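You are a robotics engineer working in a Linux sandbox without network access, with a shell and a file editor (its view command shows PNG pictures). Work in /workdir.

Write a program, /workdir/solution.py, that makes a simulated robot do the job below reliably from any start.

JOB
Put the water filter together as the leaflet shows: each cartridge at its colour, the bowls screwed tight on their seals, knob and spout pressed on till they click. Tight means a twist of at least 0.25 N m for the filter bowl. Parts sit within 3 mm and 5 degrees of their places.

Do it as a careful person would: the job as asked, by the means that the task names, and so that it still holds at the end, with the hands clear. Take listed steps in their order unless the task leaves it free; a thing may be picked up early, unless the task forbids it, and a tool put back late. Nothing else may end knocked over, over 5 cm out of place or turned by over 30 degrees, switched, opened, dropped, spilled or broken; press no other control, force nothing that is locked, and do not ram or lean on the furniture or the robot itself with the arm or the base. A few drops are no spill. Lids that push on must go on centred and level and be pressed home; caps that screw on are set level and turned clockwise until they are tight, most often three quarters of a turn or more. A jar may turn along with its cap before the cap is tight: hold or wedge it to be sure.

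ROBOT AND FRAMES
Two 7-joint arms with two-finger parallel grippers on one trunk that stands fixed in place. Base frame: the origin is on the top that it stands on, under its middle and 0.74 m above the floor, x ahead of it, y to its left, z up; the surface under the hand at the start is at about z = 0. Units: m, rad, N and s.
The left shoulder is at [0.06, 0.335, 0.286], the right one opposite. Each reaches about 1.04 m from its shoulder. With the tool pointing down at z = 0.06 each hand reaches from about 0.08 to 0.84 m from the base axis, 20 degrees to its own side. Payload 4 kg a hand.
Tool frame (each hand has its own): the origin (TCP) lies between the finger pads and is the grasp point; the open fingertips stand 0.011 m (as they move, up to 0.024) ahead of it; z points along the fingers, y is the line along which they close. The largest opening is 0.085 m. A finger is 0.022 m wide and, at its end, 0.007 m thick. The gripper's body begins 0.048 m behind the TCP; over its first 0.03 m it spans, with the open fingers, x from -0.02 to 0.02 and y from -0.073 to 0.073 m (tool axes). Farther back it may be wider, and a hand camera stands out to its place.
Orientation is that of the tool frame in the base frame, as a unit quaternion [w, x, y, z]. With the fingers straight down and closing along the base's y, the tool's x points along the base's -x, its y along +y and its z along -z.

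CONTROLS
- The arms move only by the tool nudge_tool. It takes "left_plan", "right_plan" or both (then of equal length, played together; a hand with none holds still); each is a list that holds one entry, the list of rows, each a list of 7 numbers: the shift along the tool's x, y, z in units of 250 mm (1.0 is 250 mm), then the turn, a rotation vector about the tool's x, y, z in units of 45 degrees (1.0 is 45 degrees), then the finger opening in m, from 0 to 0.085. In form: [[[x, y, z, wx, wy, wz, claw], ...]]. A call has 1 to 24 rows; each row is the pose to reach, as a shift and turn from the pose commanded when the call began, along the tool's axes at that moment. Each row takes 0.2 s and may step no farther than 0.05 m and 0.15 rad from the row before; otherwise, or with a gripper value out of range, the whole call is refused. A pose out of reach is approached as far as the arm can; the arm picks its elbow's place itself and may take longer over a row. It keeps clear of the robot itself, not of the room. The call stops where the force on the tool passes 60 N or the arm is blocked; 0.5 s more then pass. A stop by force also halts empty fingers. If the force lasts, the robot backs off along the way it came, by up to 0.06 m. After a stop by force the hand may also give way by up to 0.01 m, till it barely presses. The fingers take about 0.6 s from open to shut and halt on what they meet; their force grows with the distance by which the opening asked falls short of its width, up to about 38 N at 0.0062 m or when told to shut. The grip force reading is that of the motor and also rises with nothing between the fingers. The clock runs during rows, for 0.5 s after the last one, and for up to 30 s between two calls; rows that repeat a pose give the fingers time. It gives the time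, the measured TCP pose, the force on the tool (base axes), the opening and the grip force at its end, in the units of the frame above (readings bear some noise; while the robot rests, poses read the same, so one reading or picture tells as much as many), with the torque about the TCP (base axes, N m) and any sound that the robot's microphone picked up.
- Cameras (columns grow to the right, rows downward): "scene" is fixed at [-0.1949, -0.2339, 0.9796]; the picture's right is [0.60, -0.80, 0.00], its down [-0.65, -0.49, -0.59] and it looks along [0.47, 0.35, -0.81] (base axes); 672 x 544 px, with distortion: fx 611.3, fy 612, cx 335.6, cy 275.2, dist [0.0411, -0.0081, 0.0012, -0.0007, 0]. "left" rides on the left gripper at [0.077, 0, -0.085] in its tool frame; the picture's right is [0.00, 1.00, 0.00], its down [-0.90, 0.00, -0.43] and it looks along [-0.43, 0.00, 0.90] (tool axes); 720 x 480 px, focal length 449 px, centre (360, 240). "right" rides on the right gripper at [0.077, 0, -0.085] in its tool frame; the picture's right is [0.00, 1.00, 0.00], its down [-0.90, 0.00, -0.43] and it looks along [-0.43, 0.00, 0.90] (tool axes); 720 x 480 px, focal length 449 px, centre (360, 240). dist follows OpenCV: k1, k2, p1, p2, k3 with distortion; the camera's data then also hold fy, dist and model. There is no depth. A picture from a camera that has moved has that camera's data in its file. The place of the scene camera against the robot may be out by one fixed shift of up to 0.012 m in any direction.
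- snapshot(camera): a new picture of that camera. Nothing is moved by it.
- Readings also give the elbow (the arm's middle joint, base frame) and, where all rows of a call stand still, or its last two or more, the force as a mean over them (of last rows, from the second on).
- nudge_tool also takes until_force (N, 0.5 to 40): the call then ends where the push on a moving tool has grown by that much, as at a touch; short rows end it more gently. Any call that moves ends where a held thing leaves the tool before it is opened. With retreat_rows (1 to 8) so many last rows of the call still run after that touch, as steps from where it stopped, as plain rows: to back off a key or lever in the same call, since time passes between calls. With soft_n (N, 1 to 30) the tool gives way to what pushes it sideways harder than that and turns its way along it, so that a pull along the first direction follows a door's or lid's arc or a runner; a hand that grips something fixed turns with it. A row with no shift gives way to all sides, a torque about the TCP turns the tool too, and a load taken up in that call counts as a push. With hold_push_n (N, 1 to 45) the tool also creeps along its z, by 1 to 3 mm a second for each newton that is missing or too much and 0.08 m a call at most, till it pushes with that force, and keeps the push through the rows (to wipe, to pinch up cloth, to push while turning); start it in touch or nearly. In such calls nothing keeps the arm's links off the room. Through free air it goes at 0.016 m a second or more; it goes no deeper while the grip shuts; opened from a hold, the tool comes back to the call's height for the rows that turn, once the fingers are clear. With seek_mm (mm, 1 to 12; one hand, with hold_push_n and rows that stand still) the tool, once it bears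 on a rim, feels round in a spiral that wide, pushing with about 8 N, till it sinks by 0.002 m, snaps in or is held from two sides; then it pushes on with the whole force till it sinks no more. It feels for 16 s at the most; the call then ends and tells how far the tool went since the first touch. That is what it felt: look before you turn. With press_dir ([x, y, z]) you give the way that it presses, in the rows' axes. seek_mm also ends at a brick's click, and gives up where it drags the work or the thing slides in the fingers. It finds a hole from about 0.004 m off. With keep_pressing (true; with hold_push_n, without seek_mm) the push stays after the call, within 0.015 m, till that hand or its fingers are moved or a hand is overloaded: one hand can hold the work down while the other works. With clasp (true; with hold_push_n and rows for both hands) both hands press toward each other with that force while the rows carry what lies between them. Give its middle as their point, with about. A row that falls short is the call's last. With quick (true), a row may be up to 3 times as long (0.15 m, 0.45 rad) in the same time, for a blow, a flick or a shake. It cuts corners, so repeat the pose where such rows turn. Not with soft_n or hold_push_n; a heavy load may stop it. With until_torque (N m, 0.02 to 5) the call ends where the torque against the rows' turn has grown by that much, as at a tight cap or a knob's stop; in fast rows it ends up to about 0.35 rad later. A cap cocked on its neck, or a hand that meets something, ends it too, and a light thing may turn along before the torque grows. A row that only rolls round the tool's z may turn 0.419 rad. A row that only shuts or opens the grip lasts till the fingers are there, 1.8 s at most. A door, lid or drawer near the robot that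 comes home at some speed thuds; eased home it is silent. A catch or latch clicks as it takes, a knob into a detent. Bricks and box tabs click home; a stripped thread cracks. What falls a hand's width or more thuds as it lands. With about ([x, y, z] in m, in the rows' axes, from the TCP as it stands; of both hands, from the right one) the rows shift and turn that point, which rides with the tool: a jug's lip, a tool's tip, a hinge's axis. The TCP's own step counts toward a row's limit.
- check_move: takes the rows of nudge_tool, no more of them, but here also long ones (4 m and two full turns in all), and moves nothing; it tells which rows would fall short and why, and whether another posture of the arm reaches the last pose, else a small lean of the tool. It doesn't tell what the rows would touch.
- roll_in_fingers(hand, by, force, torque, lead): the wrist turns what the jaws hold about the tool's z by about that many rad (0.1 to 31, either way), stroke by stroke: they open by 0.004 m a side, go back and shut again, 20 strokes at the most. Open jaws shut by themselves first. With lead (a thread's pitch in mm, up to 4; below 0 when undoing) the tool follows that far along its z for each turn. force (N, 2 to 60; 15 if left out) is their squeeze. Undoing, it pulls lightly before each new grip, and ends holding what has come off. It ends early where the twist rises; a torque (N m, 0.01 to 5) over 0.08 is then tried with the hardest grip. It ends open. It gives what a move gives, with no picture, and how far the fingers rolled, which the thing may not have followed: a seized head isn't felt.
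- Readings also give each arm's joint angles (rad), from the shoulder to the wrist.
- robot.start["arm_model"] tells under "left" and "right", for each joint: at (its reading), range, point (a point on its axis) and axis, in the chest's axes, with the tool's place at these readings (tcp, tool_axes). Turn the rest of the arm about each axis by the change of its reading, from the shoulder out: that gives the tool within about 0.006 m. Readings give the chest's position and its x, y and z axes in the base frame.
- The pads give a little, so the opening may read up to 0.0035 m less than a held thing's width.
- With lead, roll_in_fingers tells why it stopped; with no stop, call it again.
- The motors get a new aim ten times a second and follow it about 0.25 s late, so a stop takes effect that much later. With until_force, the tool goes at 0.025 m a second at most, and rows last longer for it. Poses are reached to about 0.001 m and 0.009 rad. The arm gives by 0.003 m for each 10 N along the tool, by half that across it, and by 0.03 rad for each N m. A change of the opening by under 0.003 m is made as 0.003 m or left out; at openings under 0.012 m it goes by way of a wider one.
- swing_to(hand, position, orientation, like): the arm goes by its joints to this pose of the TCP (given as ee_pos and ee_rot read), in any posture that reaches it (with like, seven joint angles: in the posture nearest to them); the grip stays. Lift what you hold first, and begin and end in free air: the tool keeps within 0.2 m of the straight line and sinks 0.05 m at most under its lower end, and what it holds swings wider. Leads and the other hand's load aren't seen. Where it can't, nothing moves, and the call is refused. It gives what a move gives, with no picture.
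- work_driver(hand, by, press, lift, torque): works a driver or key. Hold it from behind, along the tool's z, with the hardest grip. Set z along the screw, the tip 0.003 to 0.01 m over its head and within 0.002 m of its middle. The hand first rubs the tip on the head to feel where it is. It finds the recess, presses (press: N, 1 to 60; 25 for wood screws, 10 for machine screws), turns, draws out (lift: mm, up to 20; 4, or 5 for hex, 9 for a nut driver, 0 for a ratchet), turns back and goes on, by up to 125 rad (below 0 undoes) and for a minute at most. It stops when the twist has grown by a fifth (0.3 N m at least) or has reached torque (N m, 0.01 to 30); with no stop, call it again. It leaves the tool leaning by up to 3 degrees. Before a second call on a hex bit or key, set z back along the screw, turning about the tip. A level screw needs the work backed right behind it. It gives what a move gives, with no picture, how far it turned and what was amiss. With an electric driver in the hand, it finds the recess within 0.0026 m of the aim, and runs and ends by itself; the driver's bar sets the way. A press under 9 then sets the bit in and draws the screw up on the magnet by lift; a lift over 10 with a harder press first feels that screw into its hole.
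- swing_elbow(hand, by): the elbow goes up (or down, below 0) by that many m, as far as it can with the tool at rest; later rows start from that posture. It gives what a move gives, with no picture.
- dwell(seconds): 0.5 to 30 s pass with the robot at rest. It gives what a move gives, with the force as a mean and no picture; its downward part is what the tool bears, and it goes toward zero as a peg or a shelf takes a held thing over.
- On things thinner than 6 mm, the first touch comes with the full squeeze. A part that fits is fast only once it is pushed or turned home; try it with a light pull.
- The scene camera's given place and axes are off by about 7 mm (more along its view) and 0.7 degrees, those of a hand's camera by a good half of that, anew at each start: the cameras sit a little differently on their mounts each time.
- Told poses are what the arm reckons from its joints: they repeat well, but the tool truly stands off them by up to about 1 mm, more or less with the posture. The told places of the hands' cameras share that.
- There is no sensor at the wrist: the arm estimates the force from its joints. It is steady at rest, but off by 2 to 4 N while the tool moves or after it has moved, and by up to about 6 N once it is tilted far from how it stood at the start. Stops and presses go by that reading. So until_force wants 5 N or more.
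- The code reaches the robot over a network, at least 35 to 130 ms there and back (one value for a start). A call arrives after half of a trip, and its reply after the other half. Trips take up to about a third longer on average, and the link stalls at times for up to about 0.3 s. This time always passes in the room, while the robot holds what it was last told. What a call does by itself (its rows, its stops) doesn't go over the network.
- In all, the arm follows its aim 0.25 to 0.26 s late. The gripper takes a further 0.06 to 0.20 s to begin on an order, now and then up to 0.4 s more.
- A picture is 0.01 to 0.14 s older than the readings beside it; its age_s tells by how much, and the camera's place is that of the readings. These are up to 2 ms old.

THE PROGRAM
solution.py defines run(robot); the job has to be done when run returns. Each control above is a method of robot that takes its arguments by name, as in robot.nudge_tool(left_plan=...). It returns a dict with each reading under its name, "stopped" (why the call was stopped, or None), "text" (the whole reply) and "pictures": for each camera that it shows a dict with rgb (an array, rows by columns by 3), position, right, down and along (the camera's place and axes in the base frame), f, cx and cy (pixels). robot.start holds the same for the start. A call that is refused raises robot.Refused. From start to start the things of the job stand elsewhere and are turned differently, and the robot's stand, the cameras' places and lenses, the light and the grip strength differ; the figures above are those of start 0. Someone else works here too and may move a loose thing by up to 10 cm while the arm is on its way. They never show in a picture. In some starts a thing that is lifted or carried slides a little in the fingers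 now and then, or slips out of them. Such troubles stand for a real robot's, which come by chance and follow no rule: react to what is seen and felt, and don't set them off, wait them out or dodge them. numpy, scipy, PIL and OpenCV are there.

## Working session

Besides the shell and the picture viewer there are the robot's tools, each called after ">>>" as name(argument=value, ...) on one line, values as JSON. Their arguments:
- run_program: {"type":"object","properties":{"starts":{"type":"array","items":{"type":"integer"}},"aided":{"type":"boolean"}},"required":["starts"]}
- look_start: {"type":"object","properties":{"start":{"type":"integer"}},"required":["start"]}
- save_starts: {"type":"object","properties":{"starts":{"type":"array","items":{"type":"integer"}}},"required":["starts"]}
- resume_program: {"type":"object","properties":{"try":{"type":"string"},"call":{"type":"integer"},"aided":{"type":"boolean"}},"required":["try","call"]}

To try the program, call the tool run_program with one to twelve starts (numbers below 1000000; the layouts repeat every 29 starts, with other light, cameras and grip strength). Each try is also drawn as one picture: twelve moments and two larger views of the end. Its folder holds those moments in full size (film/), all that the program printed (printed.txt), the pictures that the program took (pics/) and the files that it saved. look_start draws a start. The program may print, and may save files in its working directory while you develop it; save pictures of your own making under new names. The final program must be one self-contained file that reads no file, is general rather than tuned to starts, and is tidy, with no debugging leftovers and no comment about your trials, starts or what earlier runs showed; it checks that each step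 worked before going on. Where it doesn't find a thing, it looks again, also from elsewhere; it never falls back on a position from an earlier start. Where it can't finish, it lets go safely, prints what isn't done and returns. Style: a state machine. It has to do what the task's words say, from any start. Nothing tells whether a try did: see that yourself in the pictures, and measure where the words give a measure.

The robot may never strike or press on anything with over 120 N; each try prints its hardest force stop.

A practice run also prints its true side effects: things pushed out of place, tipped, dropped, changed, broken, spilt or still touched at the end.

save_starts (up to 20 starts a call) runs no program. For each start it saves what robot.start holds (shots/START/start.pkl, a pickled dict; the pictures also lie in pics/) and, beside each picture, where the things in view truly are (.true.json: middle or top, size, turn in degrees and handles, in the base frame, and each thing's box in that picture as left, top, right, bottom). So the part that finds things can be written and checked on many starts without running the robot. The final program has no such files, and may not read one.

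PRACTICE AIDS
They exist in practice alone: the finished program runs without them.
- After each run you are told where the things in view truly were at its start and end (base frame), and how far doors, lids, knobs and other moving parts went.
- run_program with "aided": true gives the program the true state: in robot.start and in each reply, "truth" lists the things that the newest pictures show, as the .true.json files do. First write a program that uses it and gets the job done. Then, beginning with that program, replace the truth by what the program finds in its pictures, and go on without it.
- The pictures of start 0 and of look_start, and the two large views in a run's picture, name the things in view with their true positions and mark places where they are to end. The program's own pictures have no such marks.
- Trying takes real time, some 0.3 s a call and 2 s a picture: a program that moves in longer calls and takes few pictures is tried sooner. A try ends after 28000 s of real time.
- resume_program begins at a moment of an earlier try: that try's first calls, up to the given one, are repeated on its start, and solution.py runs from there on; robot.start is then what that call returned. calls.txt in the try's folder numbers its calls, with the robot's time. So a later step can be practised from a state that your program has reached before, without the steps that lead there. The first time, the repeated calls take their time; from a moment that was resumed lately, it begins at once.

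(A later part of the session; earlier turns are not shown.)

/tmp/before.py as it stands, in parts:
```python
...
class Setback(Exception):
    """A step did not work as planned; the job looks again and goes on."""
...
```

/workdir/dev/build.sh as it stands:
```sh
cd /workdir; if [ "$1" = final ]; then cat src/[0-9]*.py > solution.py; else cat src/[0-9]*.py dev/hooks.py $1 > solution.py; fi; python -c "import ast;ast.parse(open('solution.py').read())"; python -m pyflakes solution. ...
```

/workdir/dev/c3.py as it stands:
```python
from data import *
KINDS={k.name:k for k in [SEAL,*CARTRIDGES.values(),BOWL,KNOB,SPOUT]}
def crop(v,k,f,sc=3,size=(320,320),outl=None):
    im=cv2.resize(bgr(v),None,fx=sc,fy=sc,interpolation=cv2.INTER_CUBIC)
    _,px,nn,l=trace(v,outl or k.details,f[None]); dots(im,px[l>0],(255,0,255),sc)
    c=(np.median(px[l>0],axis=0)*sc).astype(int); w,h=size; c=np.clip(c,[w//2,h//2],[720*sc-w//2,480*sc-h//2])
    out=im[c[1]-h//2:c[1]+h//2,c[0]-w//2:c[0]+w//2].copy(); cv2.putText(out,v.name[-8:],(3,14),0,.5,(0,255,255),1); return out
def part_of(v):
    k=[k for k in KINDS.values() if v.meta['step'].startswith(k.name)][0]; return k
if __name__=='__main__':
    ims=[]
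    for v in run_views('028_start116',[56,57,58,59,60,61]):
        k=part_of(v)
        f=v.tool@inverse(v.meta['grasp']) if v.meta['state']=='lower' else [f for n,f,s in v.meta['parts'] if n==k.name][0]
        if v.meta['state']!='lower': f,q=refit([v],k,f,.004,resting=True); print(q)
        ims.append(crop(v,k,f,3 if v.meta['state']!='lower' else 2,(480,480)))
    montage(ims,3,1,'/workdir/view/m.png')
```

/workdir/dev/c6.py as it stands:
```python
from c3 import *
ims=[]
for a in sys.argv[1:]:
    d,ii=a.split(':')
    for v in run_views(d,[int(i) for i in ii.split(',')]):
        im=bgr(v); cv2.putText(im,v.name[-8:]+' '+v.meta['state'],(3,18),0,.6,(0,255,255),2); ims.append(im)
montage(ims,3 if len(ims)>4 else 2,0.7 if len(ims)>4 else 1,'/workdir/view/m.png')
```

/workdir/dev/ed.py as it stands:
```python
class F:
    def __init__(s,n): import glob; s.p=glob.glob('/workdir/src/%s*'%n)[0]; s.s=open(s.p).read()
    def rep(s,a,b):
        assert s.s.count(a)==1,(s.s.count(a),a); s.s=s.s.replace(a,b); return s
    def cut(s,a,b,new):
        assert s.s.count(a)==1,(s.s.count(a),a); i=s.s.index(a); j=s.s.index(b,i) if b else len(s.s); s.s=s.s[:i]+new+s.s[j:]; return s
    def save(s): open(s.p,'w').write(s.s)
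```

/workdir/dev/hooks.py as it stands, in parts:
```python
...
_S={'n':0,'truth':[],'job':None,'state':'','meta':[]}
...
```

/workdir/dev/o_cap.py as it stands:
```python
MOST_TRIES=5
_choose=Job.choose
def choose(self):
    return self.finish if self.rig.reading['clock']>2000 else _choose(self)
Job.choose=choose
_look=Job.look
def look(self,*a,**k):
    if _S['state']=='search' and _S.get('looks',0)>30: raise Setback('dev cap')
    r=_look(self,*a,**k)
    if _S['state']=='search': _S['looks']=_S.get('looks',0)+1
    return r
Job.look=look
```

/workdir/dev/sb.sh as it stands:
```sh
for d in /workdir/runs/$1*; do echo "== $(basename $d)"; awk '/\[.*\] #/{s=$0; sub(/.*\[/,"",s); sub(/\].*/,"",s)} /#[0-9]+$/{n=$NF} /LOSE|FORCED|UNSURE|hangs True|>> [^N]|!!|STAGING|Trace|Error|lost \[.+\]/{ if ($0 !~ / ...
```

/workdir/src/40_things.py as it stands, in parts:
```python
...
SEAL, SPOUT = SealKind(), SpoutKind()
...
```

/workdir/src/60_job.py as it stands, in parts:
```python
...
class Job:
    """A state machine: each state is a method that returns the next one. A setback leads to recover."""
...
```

```bash
cd /workdir/dev && python - <<'E'
from ed import F
F('60').rep("            views = [view] if kind is SPOUT else views + [view]\n","            views.append(view)\n").save()
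E
cat > o_d3.py <<'E'
import os as _os,re as _re,random as _rd
_n=int((_re.findall(r'start(\d+)',_os.getcwd()) or [0])[0])
_r=_rd.Random(_n)
_DROPSEL=lambda r:[(k,_r.choice(['lift','lift',0.15,0.3,0.5])) for k in ('cartridge','cartridge','bowl','knob','spout')]
MOST_TRIES=9
def choose(self):
    return self.finish if self.rig.reading['clock']>3400 else _choose(self)
Job.choose=choose
def look(self,*a,**k):
    if _S['state']=='search' and _S.get('looks',0)>70: raise Setback('dev cap')
    r=_look(self,*a,**k)
    if _S['state']=='search': _S['looks']=_S.get('looks',0)+1
    return r
Job.look=look
E
cd /workdir && sh dev/build.sh "dev/o_cap.py dev/o_d3.py dev/o_drop.py" && df -h /workdir | tail -1 && du -sh runs
```

```text
/dev/vda        252G  5.5G   76G   7% /
3.8G	runs
```

>>> run_program(starts=[459,460,461,462,463,464,465,466,467,468,469,470], aided=true)

```text
start 459: the program ran to its end; ended at 1365 s after 692 calls; force stops 0; side effects: none; picture: runs/061_start459/film.png
truly, at the start (base frame, m): rubber seal middle [0.212, 0.103, 0.023], turned -82.0 degrees; white cartridge middle [0.476, 0.131, 0.052], turned 118.0 degrees; rubber seal middle [0.224, 0.024, 0.023], turned -82.0 degrees; green cartridge middle [0.55, 0.31, 0.052], turned -130.0 degrees; rubber seal middle [0.236, -0.056, 0.023], turned -82.0 degrees; black cartridge middle [0.404, 0.174, 0.052], turned -156.0 degrees; filter bowl middle [0.226, -0.336, 0.028], turned -142.0 degrees; filter bowl middle [0.443, -0.384, 0.029], turned 94.0 degrees; filter bowl middle [0.419, -0.522, 0.028], turned 38.0 degrees; spout middle [0.251, -0.159, 0.086], turned 8.0 degrees; tap knob middle [0.333, -0.232, 0.013], turned 95.0 degrees; leaflet middle [0.623, -0.099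, 0.133], turned -93.0 degrees; parts board middle [0.228, -0.008, 0.016], turned -82.0 degrees
truly, at the end (base frame, m): rubber seal middle [0.396, 0.028, 0.037], turned -79.0 degrees; white cartridge middle [0.396, 0.028, 0.086], turned 96.0 degrees; rubber seal middle [0.394, -0.06, 0.037], turned -92.0 degrees; green cartridge middle [0.395, -0.061, 0.086], turned -173.0 degrees; rubber seal middle [0.394, -0.147, 0.037], turned -90.0 degrees; black cartridge middle [0.396, -0.148, 0.086], turned -165.0 degrees; filter bowl middle [0.395, -0.06, 0.093], turned -34.0 degrees; filter bowl middle [0.395, -0.148, 0.093], turned -173.0 degrees; filter bowl middle [0.395, 0.028, 0.093], turned 40.0 degrees; spout middle [0.385, -0.235, 0.111], turned -89.0 degrees; tap knob middle [0.368, -0.235, 0.055], turned 180.0 degrees
The water filter is put together.
setbacks 5

start 460: the program ran to its end; ended at 1487 s after 759 calls; force stops 0; side effects: none; picture: runs/061_start460/film.png
truly, at the start (base frame, m): rubber seal middle [0.253, 0.291, 0.023], turned -86.0 degrees; white cartridge middle [0.493, 0.415, 0.052], turned -68.0 degrees; rubber seal middle [0.259, 0.211, 0.023], turned -86.0 degrees; green cartridge middle [0.388, 0.443, 0.052], turned -75.0 degrees; rubber seal middle [0.265, 0.131, 0.023], turned -86.0 degrees; black cartridge middle [0.376, 0.353, 0.052], turned 91.0 degrees; filter bowl middle [0.269, -0.225, 0.028], turned -96.0 degrees; filter bowl middle [0.435, -0.163, 0.028], turned -103.0 degrees; filter bowl middle [0.385, -0.321, 0.028], turned -172.0 degrees; spout middle [0.272, 0.027, 0.086], turned 4.0 degrees; tap knob middle [0.319, -0.155, 0.013], turned 55.0 degrees; leaflet middle [0.639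, 0.115, 0.133], turned -89.0 degrees; parts board middle [0.261, 0.179, 0.016], turned -86.0 degrees
truly, at the end (base frame, m): 
The water filter is put together.
setbacks 5

start 461: the program ran to its end; ended at 1565 s after 800 calls; force stops 0; side effects: none; picture: runs/061_start461/film.png
truly, at the start (base frame, m): rubber seal middle [0.254, 0.218, 0.023], turned -99.0 degrees; white cartridge middle [0.354, 0.461, 0.052], turned -2.0 degrees; rubber seal middle [0.242, 0.139, 0.023], turned -99.0 degrees; green cartridge middle [0.451, 0.511, 0.052], turned 89.0 degrees; rubber seal middle [0.23, 0.059, 0.023], turned -99.0 degrees; black cartridge middle [0.375, 0.402, 0.052], turned 151.0 degrees; filter bowl middle [0.296, -0.214, 0.028], turned 24.0 degrees; filter bowl middle [0.563, -0.206, 0.028], turned 9.0 degrees; filter bowl middle [0.432, -0.233, 0.028], turned -5.0 degrees; spout middle [0.214, -0.044, 0.086], turned -9.0 degrees; tap knob middle [0.336, -0.089, 0.013], turned 140.0 degrees; leaflet middle [0.613, 0.123, 0.133], turned -99.0 degrees; parts board middle [0.237, 0.107, 0.016], turned -99.0 degrees
truly, at the end (base frame, m): rubber seal middle [0.394, 0.228, 0.037], turned -91.0 degrees; white cartridge middle [0.394, 0.228, 0.086], turned -46.0 degrees; rubber seal middle [0.394, 0.14, 0.037], turned -87.0 degrees; green cartridge middle [0.395, 0.14, 0.086], turned 32.0 degrees; rubber seal middle [0.394, 0.052, 0.037], turned -106.0 degrees; black cartridge middle [0.396, 0.052, 0.086], turned 63.0 degrees; filter bowl middle [0.395, 0.228, 0.093], turned -30.0 degrees; filter bowl middle [0.395, 0.052, 0.093], turned -46.0 degrees; filter bowl middle [0.395, 0.14, 0.093], turned -170.0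 degrees; spout middle [0.385, -0.035, 0.111], turned -89.0 degrees; tap knob middle [0.368, -0.035, 0.055], turned 147.0 degrees
The water filter is put together.
setbacks 7

start 462: the program ran to its end; ended at 1714 s after 836 calls; force stops 0; side effects: none; picture: runs/061_start462/film.png
truly, at the start (base frame, m): rubber seal middle [0.265, 0.232, 0.023], turned -106.0 degrees; white cartridge middle [0.479, 0.305, 0.052], turned -46.0 degrees; rubber seal middle [0.242, 0.155, 0.023], turned -106.0 degrees; green cartridge middle [0.482, 0.405, 0.052], turned 15.0 degrees; rubber seal middle [0.22, 0.079, 0.023], turned -106.0 degrees; black cartridge middle [0.306, 0.327, 0.052], turned -35.0 degrees; filter bowl middle [0.311, -0.169, 0.054], turned -116.0 degrees; filter bowl middle [0.537, -0.18, 0.028], turned 126.0 degrees; filter bowl middle [0.367, -0.314, 0.028], turned 167.0 degrees; spout middle [0.191, -0.022, 0.086], turned -16.0 degrees; tap knob middle [0.208, -0.111, 0.013], turned 39.0 degrees; leaflet middle [0.633, 0.153, 0.133], turned -91.0 degrees; parts board middle [0.233, 0.125, 0.016], turned -106.0 degrees
truly, at the end (base frame, m): rubber seal middle [0.394, 0.228, 0.037], turned -91.0 degrees; white cartridge middle [0.395, 0.228, 0.086], turned -100.0 degrees; rubber seal middle [0.394, 0.14, 0.037], turned -95.0 degrees; green cartridge middle [0.395, 0.14, 0.086], turned -20.0 degrees; rubber seal middle [0.394, 0.053, 0.037], turned -112.0 degrees; black cartridge middle [0.396, 0.052, 0.086], turned 25.0 degrees; filter bowl middle [0.395, 0.228, 0.093], turned 82.0 degrees; filter bowl middle [0.395, 0.14, 0.093], turned 88.0 degrees; filter bowl middle [0.395, 0.052, 0.093], turned -165.0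 degrees; spout middle [0.385, -0.035, 0.111], turned -90.0 degrees; tap knob middle [0.368, -0.035, 0.055], turned 119.0 degrees
The water filter is put together.
setbacks 6

start 463: the program ran to its end; ended at 1946 s after 1019 calls; force stops 0; side effects: wf spout on the floor; picture: runs/061_start463/film.png
truly, at the start (base frame, m): rubber seal middle [0.186, 0.251, 0.023], turned -76.0 degrees; white cartridge middle [0.385, 0.346, 0.052], turned 29.0 degrees; rubber seal middle [0.206, 0.173, 0.023], turned -76.0 degrees; green cartridge middle [0.316, 0.389, 0.052], turned -99.0 degrees; rubber seal middle [0.226, 0.096, 0.023], turned -76.0 degrees; black cartridge middle [0.343, 0.478, 0.052], turned -32.0 degrees; filter bowl middle [0.324, -0.188, 0.028], turned -59.0 degrees; filter bowl middle [0.507, -0.124, 0.028], turned 71.0 degrees; filter bowl middle [0.384, -0.331, 0.028], turned -157.0 degrees; spout middle [0.252, -0.006, 0.086], turned 14.0 degrees; tap knob middle [0.296, -0.079, 0.013], turned -3.0 degrees; parts board middle [0.214, 0.142, 0.016], turned -76.0 degrees; leaflet middle [0.651, 0.166, 0.133], turned -94.0 degrees
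truly, at the end (base frame, m): rubber seal middle [0.394, 0.052, 0.037], turned -90.0 degrees; white cartridge middle [0.395, 0.228, 0.086], turned 7.0 degrees; rubber seal middle [0.395, 0.229, 0.037], turned -70.0 degrees; green cartridge middle [0.394, 0.14, 0.086], turned -139.0 degrees; rubber seal middle [0.394, 0.14, 0.037], turned -71.0 degrees; black cartridge middle [0.395, 0.052, 0.086], turned -147.0 degrees; filter bowl middle [0.395, 0.14, 0.093], turned 101.0 degrees; filter bowl middle [0.395, 0.228, 0.093], turned -10.0 degrees; filter bowl middle [0.395, 0.052, 0.093], turned 150.0 degrees; spout middle [0.082, 1.641, -0.732], turned 111.0 degrees; tap knob middle [0.368, -0.035, 0.055], turned 23.0 degrees
Not done: spout, finding the spout.
setbacks 8

start 464: the program ran to its end; ended at 1571 s after 749 calls; force stops 0; side effects: none; picture: runs/061_start464/film.png
truly, at the start (base frame, m): rubber seal middle [0.244, 0.319, 0.023], turned -87.0 degrees; white cartridge middle [0.452, 0.507, 0.052], turned -85.0 degrees; rubber seal middle [0.248, 0.24, 0.023], turned -87.0 degrees; green cartridge middle [0.326, 0.573, 0.052], turned 80.0 degrees; rubber seal middle [0.252, 0.16, 0.023], turned -87.0 degrees; filter bowl middle [0.193, -0.097, 0.028], turned -83.0 degrees; filter bowl middle [0.413, -0.061, 0.028], turned 94.0 degrees; filter bowl middle [0.447, -0.258, 0.028], turned 146.0 degrees; spout middle [0.257, 0.055, 0.086], turned 3.0 degrees; tap knob middle [0.12, 0.05, 0.013], turned 103.0 degrees; leaflet middle [0.627, 0.27, 0.133], turned -97.0 degrees; parts board middle [0.249, 0.208, 0.016], turned -87.0 degrees
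truly, at the end (base frame, m): rubber seal middle [0.394, 0.328, 0.037], turned -80.0 degrees; white cartridge middle [0.395, 0.328, 0.086], turned -170.0 degrees; rubber seal middle [0.394, 0.152, 0.037], turned 141.0 degrees; green cartridge middle [0.395, 0.239, 0.086], turned 22.0 degrees; rubber seal middle [0.394, 0.24, 0.037], turned -78.0 degrees; black cartridge middle [0.394, 0.152, 0.086], turned -11.0 degrees; filter bowl middle [0.395, 0.328, 0.093], turned -20.0 degrees; filter bowl middle [0.316, 0.197, 0.029], turned 0.0 degrees; filter bowl middle [0.395, 0.24, 0.093], turned 152.0 degrees; spout middle [0.255, 0.038, 0.086], turned 3.0 degrees; tap knob middle [0.12, 0.05, 0.013], turned 103.0 degrees
Not done: bowl at the black neck, knob, spout.
setbacks 23

start 465: the program ran to its end; ended at 1353 s after 700 calls; force stops 0; side effects: none; picture: runs/061_start465/film.png
truly, at the start (base frame, m): rubber seal middle [0.261, 0.2, 0.023], turned -100.0 degrees; white cartridge middle [0.449, 0.344, 0.052], turned 166.0 degrees; rubber seal middle [0.247, 0.121, 0.023], turned -100.0 degrees; green cartridge middle [0.421, 0.448, 0.052], turned -64.0 degrees; rubber seal middle [0.234, 0.042, 0.023], turned -100.0 degrees; black cartridge middle [0.338, 0.38, 0.052], turned -111.0 degrees; filter bowl middle [0.242, -0.243, 0.028], turned -123.0 degrees; filter bowl middle [0.529, -0.096, 0.028], turned -104.0 degrees; filter bowl middle [0.424, -0.234, 0.028], turned -99.0 degrees; spout middle [0.216, -0.061, 0.086], turned -10.0 degrees; tap knob middle [0.119, -0.104, 0.013], turned -70.0 degrees; leaflet middle [0.637, 0.226, 0.133], turned -98.0 degrees; parts board middle [0.242, 0.089, 0.016], turned -100.0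 degrees
truly, at the end (base frame, m): rubber seal middle [0.395, 0.14, 0.037], turned -151.0 degrees; green cartridge middle [0.395, 0.14, 0.086], turned -111.0 degrees; rubber seal middle [0.394, 0.052, 0.037], turned -109.0 degrees; black cartridge middle [0.395, 0.051, 0.086], turned -174.0 degrees; filter bowl middle [0.395, 0.052, 0.093], turned 131.0 degrees; filter bowl middle [0.395, 0.14, 0.093], turned 153.0 degrees; spout middle [0.385, -0.035, 0.111], turned -89.0 degrees; tap knob middle [0.368, -0.035, 0.055], turned -61.0 degrees
The water filter is put together.
setbacks 6

start 466: the program ran to its end; ended at 1444 s after 712 calls; force stops 0; side effects: none; picture: runs/061_start466/film.png
truly, at the start (base frame, m): rubber seal middle [0.237, 0.281, 0.023], turned -99.0 degrees; white cartridge middle [0.369, 0.466, 0.052], turned -106.0 degrees; rubber seal middle [0.224, 0.202, 0.023], turned -99.0 degrees; green cartridge middle [0.449, 0.367, 0.052], turned -94.0 degrees; rubber seal middle [0.212, 0.123, 0.023], turned -99.0 degrees; black cartridge middle [0.283, 0.43, 0.052], turned -21.0 degrees; filter bowl middle [0.271, -0.188, 0.028], turned -39.0 degrees; filter bowl middle [0.538, -0.117, 0.028], turned 99.0 degrees; filter bowl middle [0.438, -0.242, 0.028], turned -37.0 degrees; spout middle [0.196, 0.02, 0.086], turned -9.0 degrees; tap knob middle [0.205, -0.09, 0.013], turned -5.0 degrees; leaflet middle [0.648, 0.191, 0.133], turned -83.0 degrees; parts board middle [0.219, 0.17, 0.016], turned -99.0 degrees
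truly, at the end (base frame, m): rubber seal middle [0.395, 0.277, 0.037], turned -35.0 degrees; white cartridge middle [0.395, 0.277, 0.086], turned -140.0 degrees; rubber seal middle [0.395, 0.19, 0.037], turned -96.0 degrees; green cartridge middle [0.396, 0.19, 0.086], turned -115.0 degrees; rubber seal middle [0.394, 0.102, 0.037], turned -93.0 degrees; black cartridge middle [0.395, 0.101, 0.086], turned 67.0 degrees; filter bowl middle [0.395, 0.19, 0.093], turned 99.0 degrees; filter bowl middle [0.395, 0.278, 0.093], turned 2.0 degrees; filter bowl middle [0.395, 0.102, 0.093], turned 164.0 degrees; spout middle [0.385, 0.016, 0.111], turned -91.0 degrees; tap knob middle [0.368, 0.015, 0.055], turned -23.0 degrees
The water filter is put together.
setbacks 6

start 467: the program ran to its end; ended at 1489 s after 771 calls; force stops 0; side effects: none; picture: runs/061_start467/film.png
truly, at the start (base frame, m): rubber seal middle [0.292, 0.28, 0.023], turned -94.0 degrees; white cartridge middle [0.496, 0.353, 0.052], turned 177.0 degrees; rubber seal middle [0.286, 0.201, 0.023], turned -94.0 degrees; green cartridge middle [0.418, 0.454, 0.052], turned -77.0 degrees; rubber seal middle [0.28, 0.121, 0.023], turned -94.0 degrees; black cartridge middle [0.269, 0.413, 0.052], turned -76.0 degrees; filter bowl middle [0.153, 0.013, 0.028], turned 107.0 degrees; filter bowl middle [0.339, -0.086, 0.054], turned -117.0 degrees; filter bowl middle [0.253, -0.19, 0.028], turned -80.0 degrees; spout middle [0.272, 0.017, 0.086], turned -4.0 degrees; tap knob middle [0.191, 0.088, 0.013], turned 166.0 degrees; leaflet middle [0.654, 0.239, 0.133], turned -87.0 degrees; parts board middle [0.284, 0.169, 0.016], turned -94.0 degrees
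truly, at the end (base frame, m): rubber seal middle [0.395, 0.277, 0.037], turned 139.0 degrees; white cartridge middle [0.394, 0.278, 0.086], turned -154.0 degrees; rubber seal middle [0.396, 0.19, 0.037], turned -121.0 degrees; green cartridge middle [0.394, 0.19, 0.086], turned -115.0 degrees; rubber seal middle [0.395, 0.101, 0.037], turned -139.0 degrees; black cartridge middle [0.395, 0.103, 0.086], turned -7.0 degrees; filter bowl middle [0.395, 0.278, 0.093], turned -14.0 degrees; filter bowl middle [0.395, 0.19, 0.093], turned -92.0 degrees; filter bowl middle [0.395, 0.102, 0.093], turned 131.0 degrees; spout middle [0.385, 0.016, 0.111], turned -92.0 degrees; tap knob middle [0.368, 0.015, 0.055], turned 14.0 degrees
The water filter is put together.
setbacks 6

start 468: the program ran to its end; ended at 1510 s after 742 calls; force stops 0; side effects: none; picture: runs/061_start468/film.png
truly, at the start (base frame, m): rubber seal middle [0.255, 0.221, 0.023], turned -87.0 degrees; white cartridge middle [0.52, 0.372, 0.052], turned 16.0 degrees; rubber seal middle [0.26, 0.141, 0.023], turned -87.0 degrees; green cartridge middle [0.303, 0.307, 0.052], turned 174.0 degrees; rubber seal middle [0.264, 0.061, 0.023], turned -87.0 degrees; black cartridge middle [0.26, 0.366, 0.052], turned 123.0 degrees; filter bowl middle [0.12, -0.209, 0.028], turned 136.0 degrees; filter bowl middle [0.407, -0.248, 0.028], turned -108.0 degrees; filter bowl middle [0.461, -0.369, 0.028], turned 42.0 degrees; spout middle [0.27, -0.043, 0.086], turned 3.0 degrees; tap knob middle [0.307, -0.206, 0.013], turned 106.0 degrees; leaflet middle [0.603, 0.069, 0.133], turned -97.0 degrees; parts board middle [0.262, 0.109, 0.016], turned -87.0 degrees
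truly, at the end (base frame, m): rubber seal middle [0.396, 0.001, 0.037], turned -140.0 degrees; black cartridge middle [0.396, 0.002, 0.086], turned -167.0 degrees; filter bowl middle [0.395, 0.002, 0.093], turned -170.0 degrees; spout middle [0.385, -0.085, 0.111], turned -90.0 degrees; tap knob middle [0.368, -0.085, 0.055], turned 0.0 degrees
The water filter is put together.
setbacks 5

start 469: the program ran to its end; ended at 1459 s after 731 calls; force stops 0; side effects: none; picture: runs/061_start469/film.png
truly, at the start (base frame, m): rubber seal middle [0.271, 0.286, 0.023], turned -95.0 degrees; white cartridge middle [0.505, 0.273, 0.052], turned 111.0 degrees; rubber seal middle [0.264, 0.207, 0.023], turned -95.0 degrees; green cartridge middle [0.37, 0.518, 0.052], turned -95.0 degrees; rubber seal middle [0.257, 0.127, 0.023], turned -95.0 degrees; black cartridge middle [0.352, 0.343, 0.052], turned -20.0 degrees; filter bowl middle [0.167, -0.169, 0.028], turned 8.0 degrees; filter bowl middle [0.485, -0.14, 0.028], turned -33.0 degrees; filter bowl middle [0.34, -0.212, 0.028], turned -72.0 degrees; spout middle [0.248, 0.023, 0.086], turned -5.0 degrees; tap knob middle [0.282, -0.074, 0.013], turned -175.0 degrees; leaflet middle [0.665, 0.073, 0.133], turned -88.0 degrees; parts board middle [0.261, 0.175, 0.016], turned -95.0 degrees
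truly, at the end (base frame, m): rubber seal middle [0.394, 0.051, 0.037], turned -115.0 degrees; white cartridge middle [0.396, 0.228, 0.086], turned 118.0 degrees; rubber seal middle [0.395, 0.228, 0.037], turned -135.0 degrees; green cartridge middle [0.396, 0.14, 0.086], turned -161.0 degrees; rubber seal middle [0.396, 0.139, 0.037], turned -138.0 degrees; black cartridge middle [0.395, 0.052, 0.086], turned -72.0 degrees; filter bowl middle [0.395, 0.052, 0.093], turned 130.0 degrees; filter bowl middle [0.395, 0.228, 0.093], turned -157.0 degrees; filter bowl middle [0.395, 0.14, 0.093], turned 150.0 degrees; spout middle [0.385, -0.035, 0.111], turned -91.0 degrees; tap knob middle [0.368, -0.035, 0.055], turned -169.0 degrees
The water filter is put together.
setbacks 5

start 470: the program ran to its end; ended at 1453 s after 731 calls; force stops 0; side effects: none; picture: runs/061_start470/film.png
truly, at the start (base frame, m): rubber seal middle [0.19, 0.288, 0.023], turned -85.0 degrees; white cartridge middle [0.323, 0.459, 0.052], turned 26.0 degrees; rubber seal middle [0.197, 0.208, 0.023], turned -85.0 degrees; green cartridge middle [0.392, 0.543, 0.052], turned -153.0 degrees; rubber seal middle [0.205, 0.128, 0.023], turned -85.0 degrees; black cartridge middle [0.241, 0.378, 0.052], turned 33.0 degrees; filter bowl middle [0.07, -0.171, 0.028], turned 171.0 degrees; filter bowl middle [0.437, -0.146, 0.028], turned 107.0 degrees; filter bowl middle [0.497, -0.262, 0.028], turned -174.0 degrees; spout middle [0.215, 0.024, 0.086], turned 5.0 degrees; tap knob middle [0.099, 0.01, 0.013], turned 119.0 degrees; leaflet middle [0.568, 0.174, 0.133], turned -78.0 degrees; parts board middle [0.2, 0.176, 0.016], turned -85.0 degrees
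truly, at the end (base frame, m): rubber seal middle [0.344, 0.051, 0.037], turned -96.0 degrees; white cartridge middle [0.345, 0.228, 0.086], turned -160.0 degrees; rubber seal middle [0.346, 0.228, 0.037], turned -67.0 degrees; green cartridge middle [0.345, 0.141, 0.086], turned 146.0 degrees; rubber seal middle [0.344, 0.14, 0.037], turned -81.0 degrees; black cartridge middle [0.345, 0.052, 0.086], turned 66.0 degrees; filter bowl middle [0.345, 0.14, 0.093], turned -178.0 degrees; filter bowl middle [0.345, 0.228, 0.093], turned -12.0 degrees; filter bowl middle [0.345, 0.052, 0.093], turned -118.0 degrees; spout middle [0.335, -0.036, 0.111], turned -88.0 degrees; tap knob middle [0.318, -0.035, 0.055], turned 52.0 degrees
The water filter is put together.
setbacks 5
```

```bash
cd /workdir && sh dev/sb.sh 061 | grep -v "LOSE\|forced\." | cut -c1-140
```

```text
== 061_start459
  56.8    lost ['bowl']  { #3}
 362.6    FORCED SLIP at [404.0, 176.0, 140.0]  {black cartridge at the black neck #46}
 406.9   !! thud None   {black cartridge at the black neck #52}
 406.9    FORCED SLIP at [427.0, 98.0, 201.0]  {black cartridge at the black neck #52}
 614.3    FORCED SLIP at [425.0, -388.0, 90.0]  {bowl at the black neck #71}
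1128.5    FORCED SLIP at [328.0, -234.0, 77.0]  {knob #88}
1228.7   !! thud None   {spout #100}
1228.7    FORCED SLIP at [286.0, -148.0, 339.0]  {spout #100}
== 061_start460
 482.8   !! thud None   {white cartridge at the white neck #44}
 482.8    FORCED SLIP at [487.0, 391.0, 176.0]  {white cartridge at the white neck #44}
 507.0   !! thud None   {white cartridge at the white neck #49}
 507.0    FORCED SLIP at [471.0, 343.0, 200.0]  {white cartridge at the white neck #49}
 630.4    FORCED SLIP at [406.0, -154.0, 78.0]  {bowl at the white neck #68}
1121.6    measure 2 0.85 UNSURE  {knob #83}
1124.1    measure 3 0.96 UNSURE  {knob #83}
1159.0    FORCED SLIP at [341.0, -116.0, 107.0]  {knob #88}
1242.8   !! thud None   {spout #99}
1242.8    FORCED SLIP at [339.0, 14.0, 289.0]  {spout #99}
1260.7    left hold [-0.0, -21.0, 97.0] tilt -45 STAGING [328.0, -159.0, 10.0] cpu 0.5  {spout #103}
== 061_start461
 456.3   !! thud None   {white cartridge at the white neck #43}
 456.3    FORCED SLIP at [353.0, 460.0, 196.0]  {white cartridge at the white neck #43}
 488.1    FORCED SLIP at [352.0, 461.0, 138.0]  {white cartridge at the white neck #47}
 628.9   !! thud, thud None   {bowl at the white neck #68}
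 628.9    FORCED SLIP at [308.0, -241.0, 217.0]  {bowl at the white neck #68}
1120.2    FORCED SLIP at [353.0, -61.0, 108.0]  {knob #85}
1136.8    left hold [0.0, 0.0, -2.0] tilt 180 STAGING [276.0, -120.0, 32.0] cpu 3.6  {knob #89}
1210.5 >> Setback in lower: the knob does not go down into its place.  {knob #90}
1241.1    right hold [-14.0, 0.0, -1.0] tilt -130 STAGING [368.0, -200.0, 13.0] cpu 1.5  {knob #101}
1279.1 >> Setback in lower: the knob has slid too far in the fingers.  {knob #102}
1403.9    FORCED SLIP at [328.0, -17.0, 219.0]  {spout #114}
== 061_start462
 488.4   !! thud None   {white cartridge at the white neck #42}
 488.4    FORCED SLIP at [441.0, 263.0, 200.0]  {white cartridge at the white neck #42}
 510.9    left hold [18.0, 0.0, 95.0] tilt 50 STAGING [355.0, 439.0, -1.0] cpu 1.0  {white cartridge at the white neck #46}
 525.6    FORCED SLIP at [337.0, 394.0, 86.0]  {white cartridge at the white neck #46}
 540.5    left hold [18.0, 0.0, 95.0] tilt 50 STAGING [355.0, 439.0, -1.0] cpu 0.9  {white cartridge at the white neck #51}
 743.5   !! thud None   {bowl at the white neck #73}
 743.5    FORCED SLIP at [375.0, -64.0, 288.0]  {bowl at the white neck #73}
 954.6    measure 2 0.86 UNSURE  {bowl at the green neck #83}
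1296.6    FORCED SLIP at [208.0, -113.0, 78.0]  {knob #94}
1309.8    measure 2 0.95 UNSURE  {knob #97}
1313.9    left hold [14.0, 0.0, 13.0] tilt 90 STAGING [229.0, -110.0, 13.0] cpu 0.8  {knob #100}
1323.2 >> Setback in pick: the fingers met something on their way to the knob.  {knob #100}
1349.8    left hold [21.0, 0.0, 13.0] tilt 90 STAGING [229.0, -110.0, 13.0] cpu 0.9  {knob #103}
1412.5    left hold [21.0, 0.0, 13.0] tilt 90 STAGING [229.0, -110.0, 13.0] cpu 0.8  {knob #107}
1478.4    measure 2 0.96 UNSURE  {knob #109}
1554.2    FORCED SLIP at [196.0, -2.0, 189.0]  {spout #117}
== 061_start463
 455.8    FORCED SLIP at [384.0, 346.0, 141.0]  {white cartridge at the white neck #41}
 484.3   !! thud None   {white cartridge at the white neck #47}
 484.3    FORCED SLIP at [390.0, 317.0, 200.0]  {white cartridge at the white neck #47}
 619.9   !! thud None   {bowl at the white neck #67}
 619.9    FORCED SLIP at [383.0, 10.0, 288.0]  {bowl at the white neck #67}
 641.5    measure 2 0.68 UNSURE  {bowl at the white neck #71}
 645.8    measure 3 0.58 UNSURE  {bowl at the white neck #71}
 651.3    measure 4 0.52 UNSURE  {bowl at the white neck #71}
 728.0 >> Setback in lower: the bowl does not go down into its place.  {bowl at the white neck #76}
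1250.9    FORCED SLIP at [294.0, -80.0, 77.0]  {knob #99}
1339.0    FORCED SLIP at [248.0, 11.0, 189.0]  {spout #109}
1383.0 >> Setback in pick: the fingers closed to 0.000 m, which is not the spout.  {spout #115}
1496.8 >> Setback in examine: the pictures of the spout don't agree.  {spout #121}
1937.7    lost ['spout']  {spout #163}
== 061_start464
  53.8    lost ['black cartridge']  { #3}
 296.3 >> Setback in pick: the fingers closed to 0.000 m, which is not the seal.  {seal at the green neck #27}
 340.9 >> Setback in pick: the fingers met something on their way to the seal.  {seal at the green neck #30}
 387.0 >> Setback in pick: the fingers met something on their way to the seal.  {seal at the green neck #33}
 422.0 >> Setback in pick: the fingers closed to 0.000 m, which is not the seal.  {seal at the green neck #36}
 511.7 >> Setback in pick: the fingers closed to 0.000 m, which is not the seal.  {seal at the black neck #44}
 560.9 >> Setback in pick: the fingers closed to 0.000 m, which is not the seal.  {seal at the black neck #47}
 612.0 >> Setback in pick: the fingers closed to 0.000 m, which is not the seal.  {seal at the black neck #50}
 636.0 >> Setback in pick: the fingers closed to 0.000 m, which is not the seal.  {seal at the black neck #53}
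 745.3    FORCED SLIP at [452.0, 484.0, 176.0]  {white cartridge at the white neck #62}
 772.3   !! thud None   {white cartridge at the white neck #66}
 772.3    FORCED SLIP at [409.0, 505.0, 76.0]  {white cartridge at the white neck #66}
 982.9   !! thud, thud None   {bowl at the white neck #89}
 982.9    FORCED SLIP at [307.0, 82.0, 277.0]  {bowl at the white neck #89}
 999.4    measure 2 0.64 UNSURE  {bowl at the white neck #91}
1006.8 >> Setback in plan: no hand can bring the bowl to its place.  {bowl at the white neck #94}
1020.5 >> Setback in plan: no hand can bring the bowl to its place.  {bowl at the white neck #96}
1036.5 >> Setback in plan: no hand can bring the bowl to its place.  {bowl at the white neck #98}
1358.3 >> Setback in plan: no hand can bring the bowl to its place.  {bowl at the black neck #108}
1370.1    measure 2 0.68 UNSURE  {bowl at the black neck #108}
1382.9    measure 3 0.66 UNSURE  {bowl at the black neck #108}
1388.8    measure 4 0.63 UNSURE  {bowl at the black neck #108}
1388.8 >> Setback in plan: no hand can bring the bowl to its place.  {bowl at the black neck #112}
1412.9 >> Setback in plan: no hand can bring the bowl to its place.  {bowl at the black neck #114}
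1430.0    measure 2 0.65 UNSURE  {bowl at the black neck #114}
1436.2    measure 3 0.64 UNSURE  {bowl at the black neck #114}
1443.6    measure 4 0.64 UNSURE  {bowl at the black neck #114}
1443.6 >> Setback in plan: no hand can bring the bowl to its place.  {bowl at the black neck #118}
1458.8    measure 2 0.69 UNSURE  {bowl at the black neck #118}
1468.7 >> Setback in plan: no hand can bring the bowl to its place.  {bowl at the black neck #121}
1484.3 >> Setback in plan: no hand can bring the bowl to its place.  {bowl at the black neck #123}
1497.1    measure 2 0.67 UNSURE  {bowl at the black neck #123}
1508.8    measure 3 0.65 UNSURE  {bowl at the black neck #123}
1514.3    measure 4 0.62 UNSURE  {bowl at the black neck #123}
1514.3 >> Setback in plan: no hand can bring the bowl to its place.  {bowl at the black neck #127}
1529.2 >> Setback in plan: no hand can bring the bowl to its place.  {bowl at the black neck #129}
1555.2 >> Setback in plan: no hand can bring the bowl to its place.  {bowl at the black neck #131}
== 061_start465
 433.9    FORCED SLIP at [450.0, 344.0, 140.0]  {white cartridge at the white neck #42}
 462.6    FORCED SLIP at [451.0, 344.0, 140.0]  {white cartridge at the white neck #47}
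 586.1    FORCED SLIP at [500.0, -90.0, 79.0]  {bowl at the white neck #67}
1123.1 >> Setback in pick: the fingers closed to 0.018 m, which is not the knob.  {knob #84}
1146.3    FORCED SLIP at [198.0, -135.0, 78.0]  {knob #88}
1227.0    FORCED SLIP at [221.0, -43.0, 187.0]  {spout #98}
== 061_start466
  51.1    lost ['bowl', 'bowl']  { #3}
 497.9    FORCED SLIP at [370.0, 466.0, 140.0]  {white cartridge at the white neck #46}
 527.9    FORCED SLIP at [370.0, 466.0, 140.0]  {white cartridge at the white neck #51}
 658.8   !! thud None   {bowl at the white neck #72}
 658.8    FORCED SLIP at [556.0, -111.0, 231.0]  {bowl at the white neck #72}
1211.6    FORCED SLIP at [206.0, -91.0, 77.0]  {knob #88}
1235.0 >> Setback in pick: the fingers closed to 0.018 m, which is not the knob.  {knob #93}
1315.6    FORCED SLIP at [200.0, 36.0, 189.0]  {spout #102}
== 061_start467
  51.7    lost ['bowl']  { #3}
 480.5    FORCED SLIP at [486.0, 342.0, 176.0]  {white cartridge at the white neck #44}
 523.4    FORCED SLIP at [446.0, 190.0, 146.0]  {white cartridge at the white neck #49}
 549.6    left hold [-18.0, 0.0, 95.0] tilt -50 STAGING [516.0, -110.0, -1.0] cpu 1.0  {white cartridge at the white neck #53}
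 611.5 >> Setback in bring: the part slipped out of the left hand.  {white cartridge at the white neck #58}
 635.5    left hold [-19.0, 0.0, 104.0] tilt -70 STAGING [516.0, -110.0, -1.0] cpu 1.0  {white cartridge at the white neck #62}
 793.2    measure 2 0.79 UNSURE  {bowl at the white neck #79}
 797.7    measure 3 0.75 UNSURE  {bowl at the white neck #79}
 804.8    measure 4 0.72 UNSURE  {bowl at the white neck #79}
 830.3   !! thud None   {bowl at the white neck #84}
 830.3    FORCED SLIP at [170.0, 18.0, 231.0]  {bowl at the white neck #84}
1311.2    FORCED SLIP at [190.0, 90.0, 78.0]  {knob #100}
1326.4    right hold [21.0, 0.0, 13.0] tilt 90 STAGING [149.0, 79.0, 13.0] cpu 1.0  {knob #105}
1421.4    FORCED SLIP at [273.0, 35.0, 189.0]  {spout #114}
== 061_start468
 515.3    FORCED SLIP at [520.0, 371.0, 140.0]  {white cartridge at the white neck #41}
 549.8    FORCED SLIP at [491.0, 305.0, 154.0]  {white cartridge at the white neck #47}
 703.4    FORCED SLIP at [375.0, -238.0, 78.0]  {bowl at the white neck #66}
1216.1   !! thud None   {knob #84}
1216.1    FORCED SLIP at [349.0, -133.0, 108.0]  {knob #84}
1242.6    left hold [-16.0, 0.0, 0.0] tilt -128 STAGING [288.0, -170.0, 13.0] cpu 0.6  {knob #88}
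1412.2    FORCED SLIP at [268.0, -23.0, 190.0]  {spout #97}
== 061_start469
 474.0   !! thud None   {white cartridge at the white neck #42}
 474.0    FORCED SLIP at [492.0, 266.0, 175.0]  {white cartridge at the white neck #42}
 502.3   !! thud None   {white cartridge at the white neck #47}
 502.3    FORCED SLIP at [480.0, 259.0, 176.0]  {white cartridge at the white neck #47}
 642.1   !! thud, thud, thud None   {bowl at the white neck #67}
 642.1    FORCED SLIP at [346.0, -3.0, 288.0]  {bowl at the white neck #67}
 671.7    right hold [-8.0, 0.0, 16.0] tilt -115 STAGING [568.0, -240.0, 28.0] cpu 0.9  {bowl at the white neck #73}
1230.9   !! thud None   {knob #90}
1230.9    FORCED SLIP at [304.0, -64.0, 107.0]  {knob #90}
1311.1   !! thud None   {spout #101}
1311.1    FORCED SLIP at [291.0, 27.0, 220.0]  {spout #101}
== 061_start470
  58.8    lost ['bowl']  { #3}
 510.3    FORCED SLIP at [324.0, 460.0, 138.0]  {white cartridge at the white neck #44}
 545.6   !! thud None   {white cartridge at the white neck #50}
 545.6    FORCED SLIP at [336.0, 436.0, 174.0]  {white cartridge at the white neck #50}
 564.8    left hold [-18.0, 0.0, 112.0] tilt -50 STAGING [347.0, 440.0, -0.0] cpu 0.7  {white cartridge at the white neck #54}
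 724.0    FORCED SLIP at [468.0, -138.0, 79.0]  {bowl at the white neck #73}
1249.9    FORCED SLIP at [101.0, 12.0, 78.0]  {knob #90}
1324.9   !! thud None   {spout #102}
1324.9    FORCED SLIP at [285.0, 12.0, 289.0]  {spout #102}
```

```bash
cd /workdir && sed -n 1,200p runs/061_start464/log.txt | grep -v swing | awk '$1>150 && $1<700' | cut -c1-150 | head -150
```

```text
 164.2    measure 2 0.94 
 164.2    err [0.4, -0.0, -0.4] tilt 1/0
 164.2 loosen  #19
 183.2    offset [-1.8, 0.0, -0.0] err [-1.3, 0.0, -0.5] tilt 0/0
 187.4    feel short 0.4 z 37.8
 194.2 examine [seal at the white neck] #20
 211.1    measure 2 0.91 
 211.1    err [0.9, -0.4, -0.6] tilt 17/18
 211.1 plan  #22
 211.1    right hold [30.0, 5.0, 26.0] tilt 7 on head cpu 0.3
 211.1 pick  #22
 226.2    offset [-2.0, 0.2, -0.0] err [-1.2, -0.2, -0.6] tilt 17/18
 233.4    feel short 2.0 z 51.9
 236.9    width 0.0048 41.8
 236.9 bring  #23
 238.6 lower  #23
 238.6    hand ['r'] expected err [-0.2, 10.2, 1.5] tilt 6/10 fitted err [-0.0, -1.1, -2.8] tilt 9/10
 244.5    feel short 5.7 z 76.1
 248.0 check  #24
 261.8    sits share 0.80 moved 1.8 0.5 home err [1.6, 0.2, -0.6] tilt 0/0
 261.8    refit 1 share 0.80 moved 1.8 err [0.9, 0.4, -2.2] tilt 1/0
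 261.8 examine [seal at the green neck] #25
 267.5    measure 2 0.95 
 267.5    err [1.0, -0.6, -1.0] tilt 1/0
 267.5 plan  #27
 267.5    right hold [29.0, 0.0, 24.0] tilt 7 on head cpu 0.6
 267.5 pick  #27
 287.3    offset [-0.7, 0.2, -0.0] err [0.2, -0.4, -1.0] tilt 1/0
 294.2    feel short 6.9 z 47.4
 296.3 >> Setback in pick: the fingers closed to 0.000 m, which is not the seal.
 296.3 recover  #28
 299.5 examine [seal at the green neck] #28
 317.4    measure 2 0.96 
 317.4    err [1.0, -0.8, -1.5] tilt 1/0
 317.4 plan  #30
 317.4    right hold [29.0, 0.0, 24.0] tilt 7 on head cpu 0.5
 317.4 pick  #30
 334.6    offset [-0.8, 0.4, -0.0] err [0.2, -0.4, -1.5] tilt 1/0
 340.9    feel short 7.2 z 47.2
 340.9 >> Setback in pick: the fingers met something on their way to the seal.
 340.9 recover  #31
 343.7 examine [seal at the green neck] #31
 364.2    measure 2 0.90 
 364.2    err [0.6, -1.1, -2.3] tilt 1/0
 364.2 plan  #33
 364.2    right hold [29.0, 0.0, 24.0] tilt 7 on head cpu 0.5
 364.2 pick  #33
 381.2    offset [-0.4, 1.2, -0.0] err [0.2, 0.1, -2.3] tilt 1/0
 387.0    feel short 7.4 z 47.3
 387.0 >> Setback in pick: the fingers met something on their way to the seal.
 387.0 recover  #34
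 390.0 examine [seal at the green neck] #34
 409.3    measure 2 0.93 
 409.3    err [0.7, 0.2, 4.2] tilt 0/0
 409.3 plan  #36
 409.3    left hold [29.0, 0.0, 24.0] tilt 7 on head cpu 0.7
 409.3 pick  #36
 414.4    offset [1.6, 0.5, -0.0] err [2.4, 0.8, 4.2] tilt 0/0
 420.1    feel short 1.6 z 47.5
 422.0 >> Setback in pick: the fingers closed to 0.000 m, which is not the seal.
 422.0 recover  #37
 425.2 examine [seal at the green neck] #37
 429.8    measure 2 0.96 
 429.8    err [0.3, -0.0, 3.3] tilt 5/5
 429.8 plan  #39
 429.8    right hold [29.0, 0.0, 24.0] tilt 7 on head cpu 0.8
 429.8 pick  #39
 447.7    offset [-1.7, 0.4, -0.0] err [-1.3, 0.4, 3.3] tilt 5/5
 453.9    feel short 1.4 z 48.5
 456.6    width 0.0073 44.9
 456.6 bring  #40
 459.2 lower  #40
 459.2    hand ['r'] expected err [0.6, 0.1, 4.2] tilt 6/7 fitted err [-0.7, -1.3, -1.6] tilt 6/7
 465.3    feel short 7.8 z 74.6
 469.1 check  #41
 483.4    sits share 0.83 moved 1.9 0.2 home err [1.7, 0.2, -0.6] tilt 0/0
 483.4    refit 1 share 0.83 moved 1.9 err [0.9, 0.3, -2.4] tilt 0/0
 483.4 examine [seal at the black neck] #42
 488.8    measure 2 0.92 
 488.8    err [0.9, -0.2, 3.9] tilt 1/0
 488.8 plan  #44
 488.8    right hold [29.0, 0.0, 24.0] tilt 7 on head cpu 0.7
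 488.8 pick  #44
 504.9    offset [-3.4, -1.5, -0.0] err [-2.5, -1.7, 3.9] tilt 1/0
 510.7    feel short 1.6 z 47.3
 511.7 >> Setback in pick: the fingers closed to 0.000 m, which is not the seal.
 511.7 recover  #45
 515.3 examine [seal at the black neck] #45
 534.0    measure 2 0.90 
 534.0    err [1.3, -0.8, -1.5] tilt 3/0
 534.0 plan  #47
 534.0    right hold [30.0, -5.0, 26.0] tilt 7 on head cpu 0.4
 534.0 pick  #47
 551.5    offset [-1.7, 0.4, 0.0] err [-0.5, -0.5, -1.5] tilt 3/0
 558.8    feel short 6.2 z 49.6
 560.9 >> Setback in pick: the fingers closed to 0.000 m, which is not the seal.
 560.9 recover  #48
 564.5 examine [seal at the black neck] #48
 585.0    measure 2 0.93 
 585.0    err [-0.1, -1.2, -1.3] tilt 1/0
 585.0 plan  #50
 585.0    right hold [30.0, -5.0, 26.0] tilt 7 on head cpu 0.4
 585.0 pick  #50
 603.0    offset [-1.3, 0.6, 0.0] err [-1.3, -0.6, -1.3] tilt 1/0
 609.9    feel short 6.6 z 49.0
 612.0 >> Setback in pick: the fingers closed to 0.000 m, which is not the seal.
 612.0 recover  #51
 615.7 examine [seal at the black neck] #51
 625.6    measure 2 0.94 
 625.6    err [-0.9, 0.3, 3.6] tilt 1/0
 625.6 plan  #53
 625.6    right hold [29.0, 0.0, 24.0] tilt 7 on head cpu 0.7
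 625.6 pick  #53
 628.7    offset [1.0, 1.4, -0.0] err [0.1, 1.7, 3.6] tilt 1/0
 634.9    feel short 1.8 z 47.3
 636.0 >> Setback in pick: the fingers closed to 0.000 m, which is not the seal.
 636.0 recover  #54
 639.0 examine [seal at the black neck] #54
 661.2    measure 2 0.86 
 661.2    err [0.6, 0.3, -0.9] tilt 19/18
 661.2 plan  #56
 661.2    right hold [29.0, 0.0, 24.0] tilt 7 on head cpu 0.2
```

```bash
cd /workdir && cat runs/061_start463/log.txt | grep -v swing | awk '$1>1330' | cut -c1-150 | head -70
```

```text
1331.1    feel short 1.1 z 138.8
1336.9    hangs False [0.0, 0.95] [([0.213, 0.142, 0.016], 0)]
1338.0    width 0.0081 43.7
1339.0    FORCED SLIP at [248.0, 11.0, 189.0]
1339.0 >> Setback in bring: forced.
1339.0    LOSE spout err [4.8, -11.1, -33.0] tilt 2/6 yawerr 2
1339.0 recover  #111
1340.8 search  #111
1346.0    lost []
1346.0 examine [spout] #113
1356.8    measure 2 0.70 
1356.8    err [0.2, -1.0, 2.3] tilt 98/97 yawerr 179
1356.8 plan  #115
1356.8    left hold [-0.0, 20.0, 85.0] tilt -45 on head cpu 0.3
1356.8 pick  #115
1376.2    offset [0.9, 1.7, -0.0] err [1.1, 0.7, 2.3] tilt 98/97 yawerr 179
1381.8    feel short 0.8 z 35.1
1383.0 >> Setback in pick: the fingers closed to 0.000 m, which is not the spout.
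1383.0 recover  #116
1386.2 examine [spout] #116
1407.8    measure 2 0.66 
1407.8    err [-1.5, 0.3, -5.2] tilt 93/97 yawerr -178
1407.8 plan  #118
1407.8    left hold [-0.0, 20.0, 85.0] tilt -45 on head cpu 0.3
1407.8 pick  #118
1427.7    offset [1.7, 0.0, -0.0] err [0.2, 0.3, -5.2] tilt 93/97 yawerr -178
1431.7    feel short 0.4 z 26.4
1434.3    width 0.0078 43.5
1434.3 bring  #119
1442.3 lower  #119
1447.2    hand ['l', 'r'] expected err [4.9, 1.9, 1.3] tilt 0/4 yawerr -0 fitted err [4.3, 1.7, 0.7] tilt 1/4 yawerr 0
1451.5    feel short 32.5 z 141.9
1459.7   push 10 z 120.7 [-0.8, -1.9, -0.8]  stopped in row 5 (left hand): it sank and bears again, or is held from two sides; the commanded pose is n
1462.0 examine [spout] #121
1485.9    measure 2 0.15 
1491.9    measure 3 0.24 
1496.8    measure 4 0.26 
1496.8    LOSE spout err [329.4, -1645.4, 843.7] tilt 0/93 yawerr 72
1496.8 >> Setback in examine: the pictures of the spout don't agree.
1496.8 recover  #125
1498.4 search  #125
1504.5    lost []
1504.5 examine [spout] #127
1525.1    LOSE spout err [275.5, -1507.7, 796.2] tilt 92/93 yawerr -41
1525.1 search  #128
1783.4    lost []
1783.4 examine [spout] #162
1791.5    LOSE spout err [257.8, -1637.0, 780.4] tilt 98/93 yawerr 127
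1791.5 search  #163
1937.7    lost ['spout']
1937.7 finish  #184
1945.9 >> Not done: spout, finding the spout.
```

```bash
cd /workdir/dev && python c6.py 061_start463:119,120,121,122 061_start464:25,26 && grep -n "" ../runs/061_start463/calls.txt | awk -F'[ :]+' '{print}' | sed -n '725,760p' | cut -c1-200
```

```text
725:725 1393.1 s swing_to
726:726 1396.4 s swing_to
727:727 1399.2 s swing_to
728:728 1402.0 s swing_to
729:729 1404.6 s swing_to
730:730 1404.7 s snapshot
731:731 1405.1 s check_move
732:732 1407.8 s nudge_tool
733:733 1407.9 s snapshot
734:734 1411.5 s swing_to
735:735 1414.1 s swing_to
736:736 1416.6 s swing_to
737:737 1420.0 s swing_to
738:738 1423.4 s swing_to
739:739 1426.7 s swing_to
740:740 1427.7 s nudge_tool
741:741 1427.7 s snapshot
742:742 1428.6 s nudge_tool
743:743 1431.7 s nudge_tool
744:744 1432.9 s nudge_tool
745:745 1434.3 s nudge_tool
746:746 1434.5 s check_move
747:747 1438.4 s nudge_tool
748:748 1442.3 s nudge_tool
749:749 1442.3 s snapshot
750:750 1442.6 s check_move
751:751 1447.2 s nudge_tool
752:752 1447.2 s snapshot
753:753 1450.0 s nudge_tool
754:754 1451.5 s nudge_tool
755:755 1459.7 s nudge_tool
756:756 1460.8 s nudge_tool
757:757 1462.0 s nudge_tool
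758:758 1464.8 s nudge_tool
759:759 1468.1 s swing_to
760:760 1471.4 s swing_to
```

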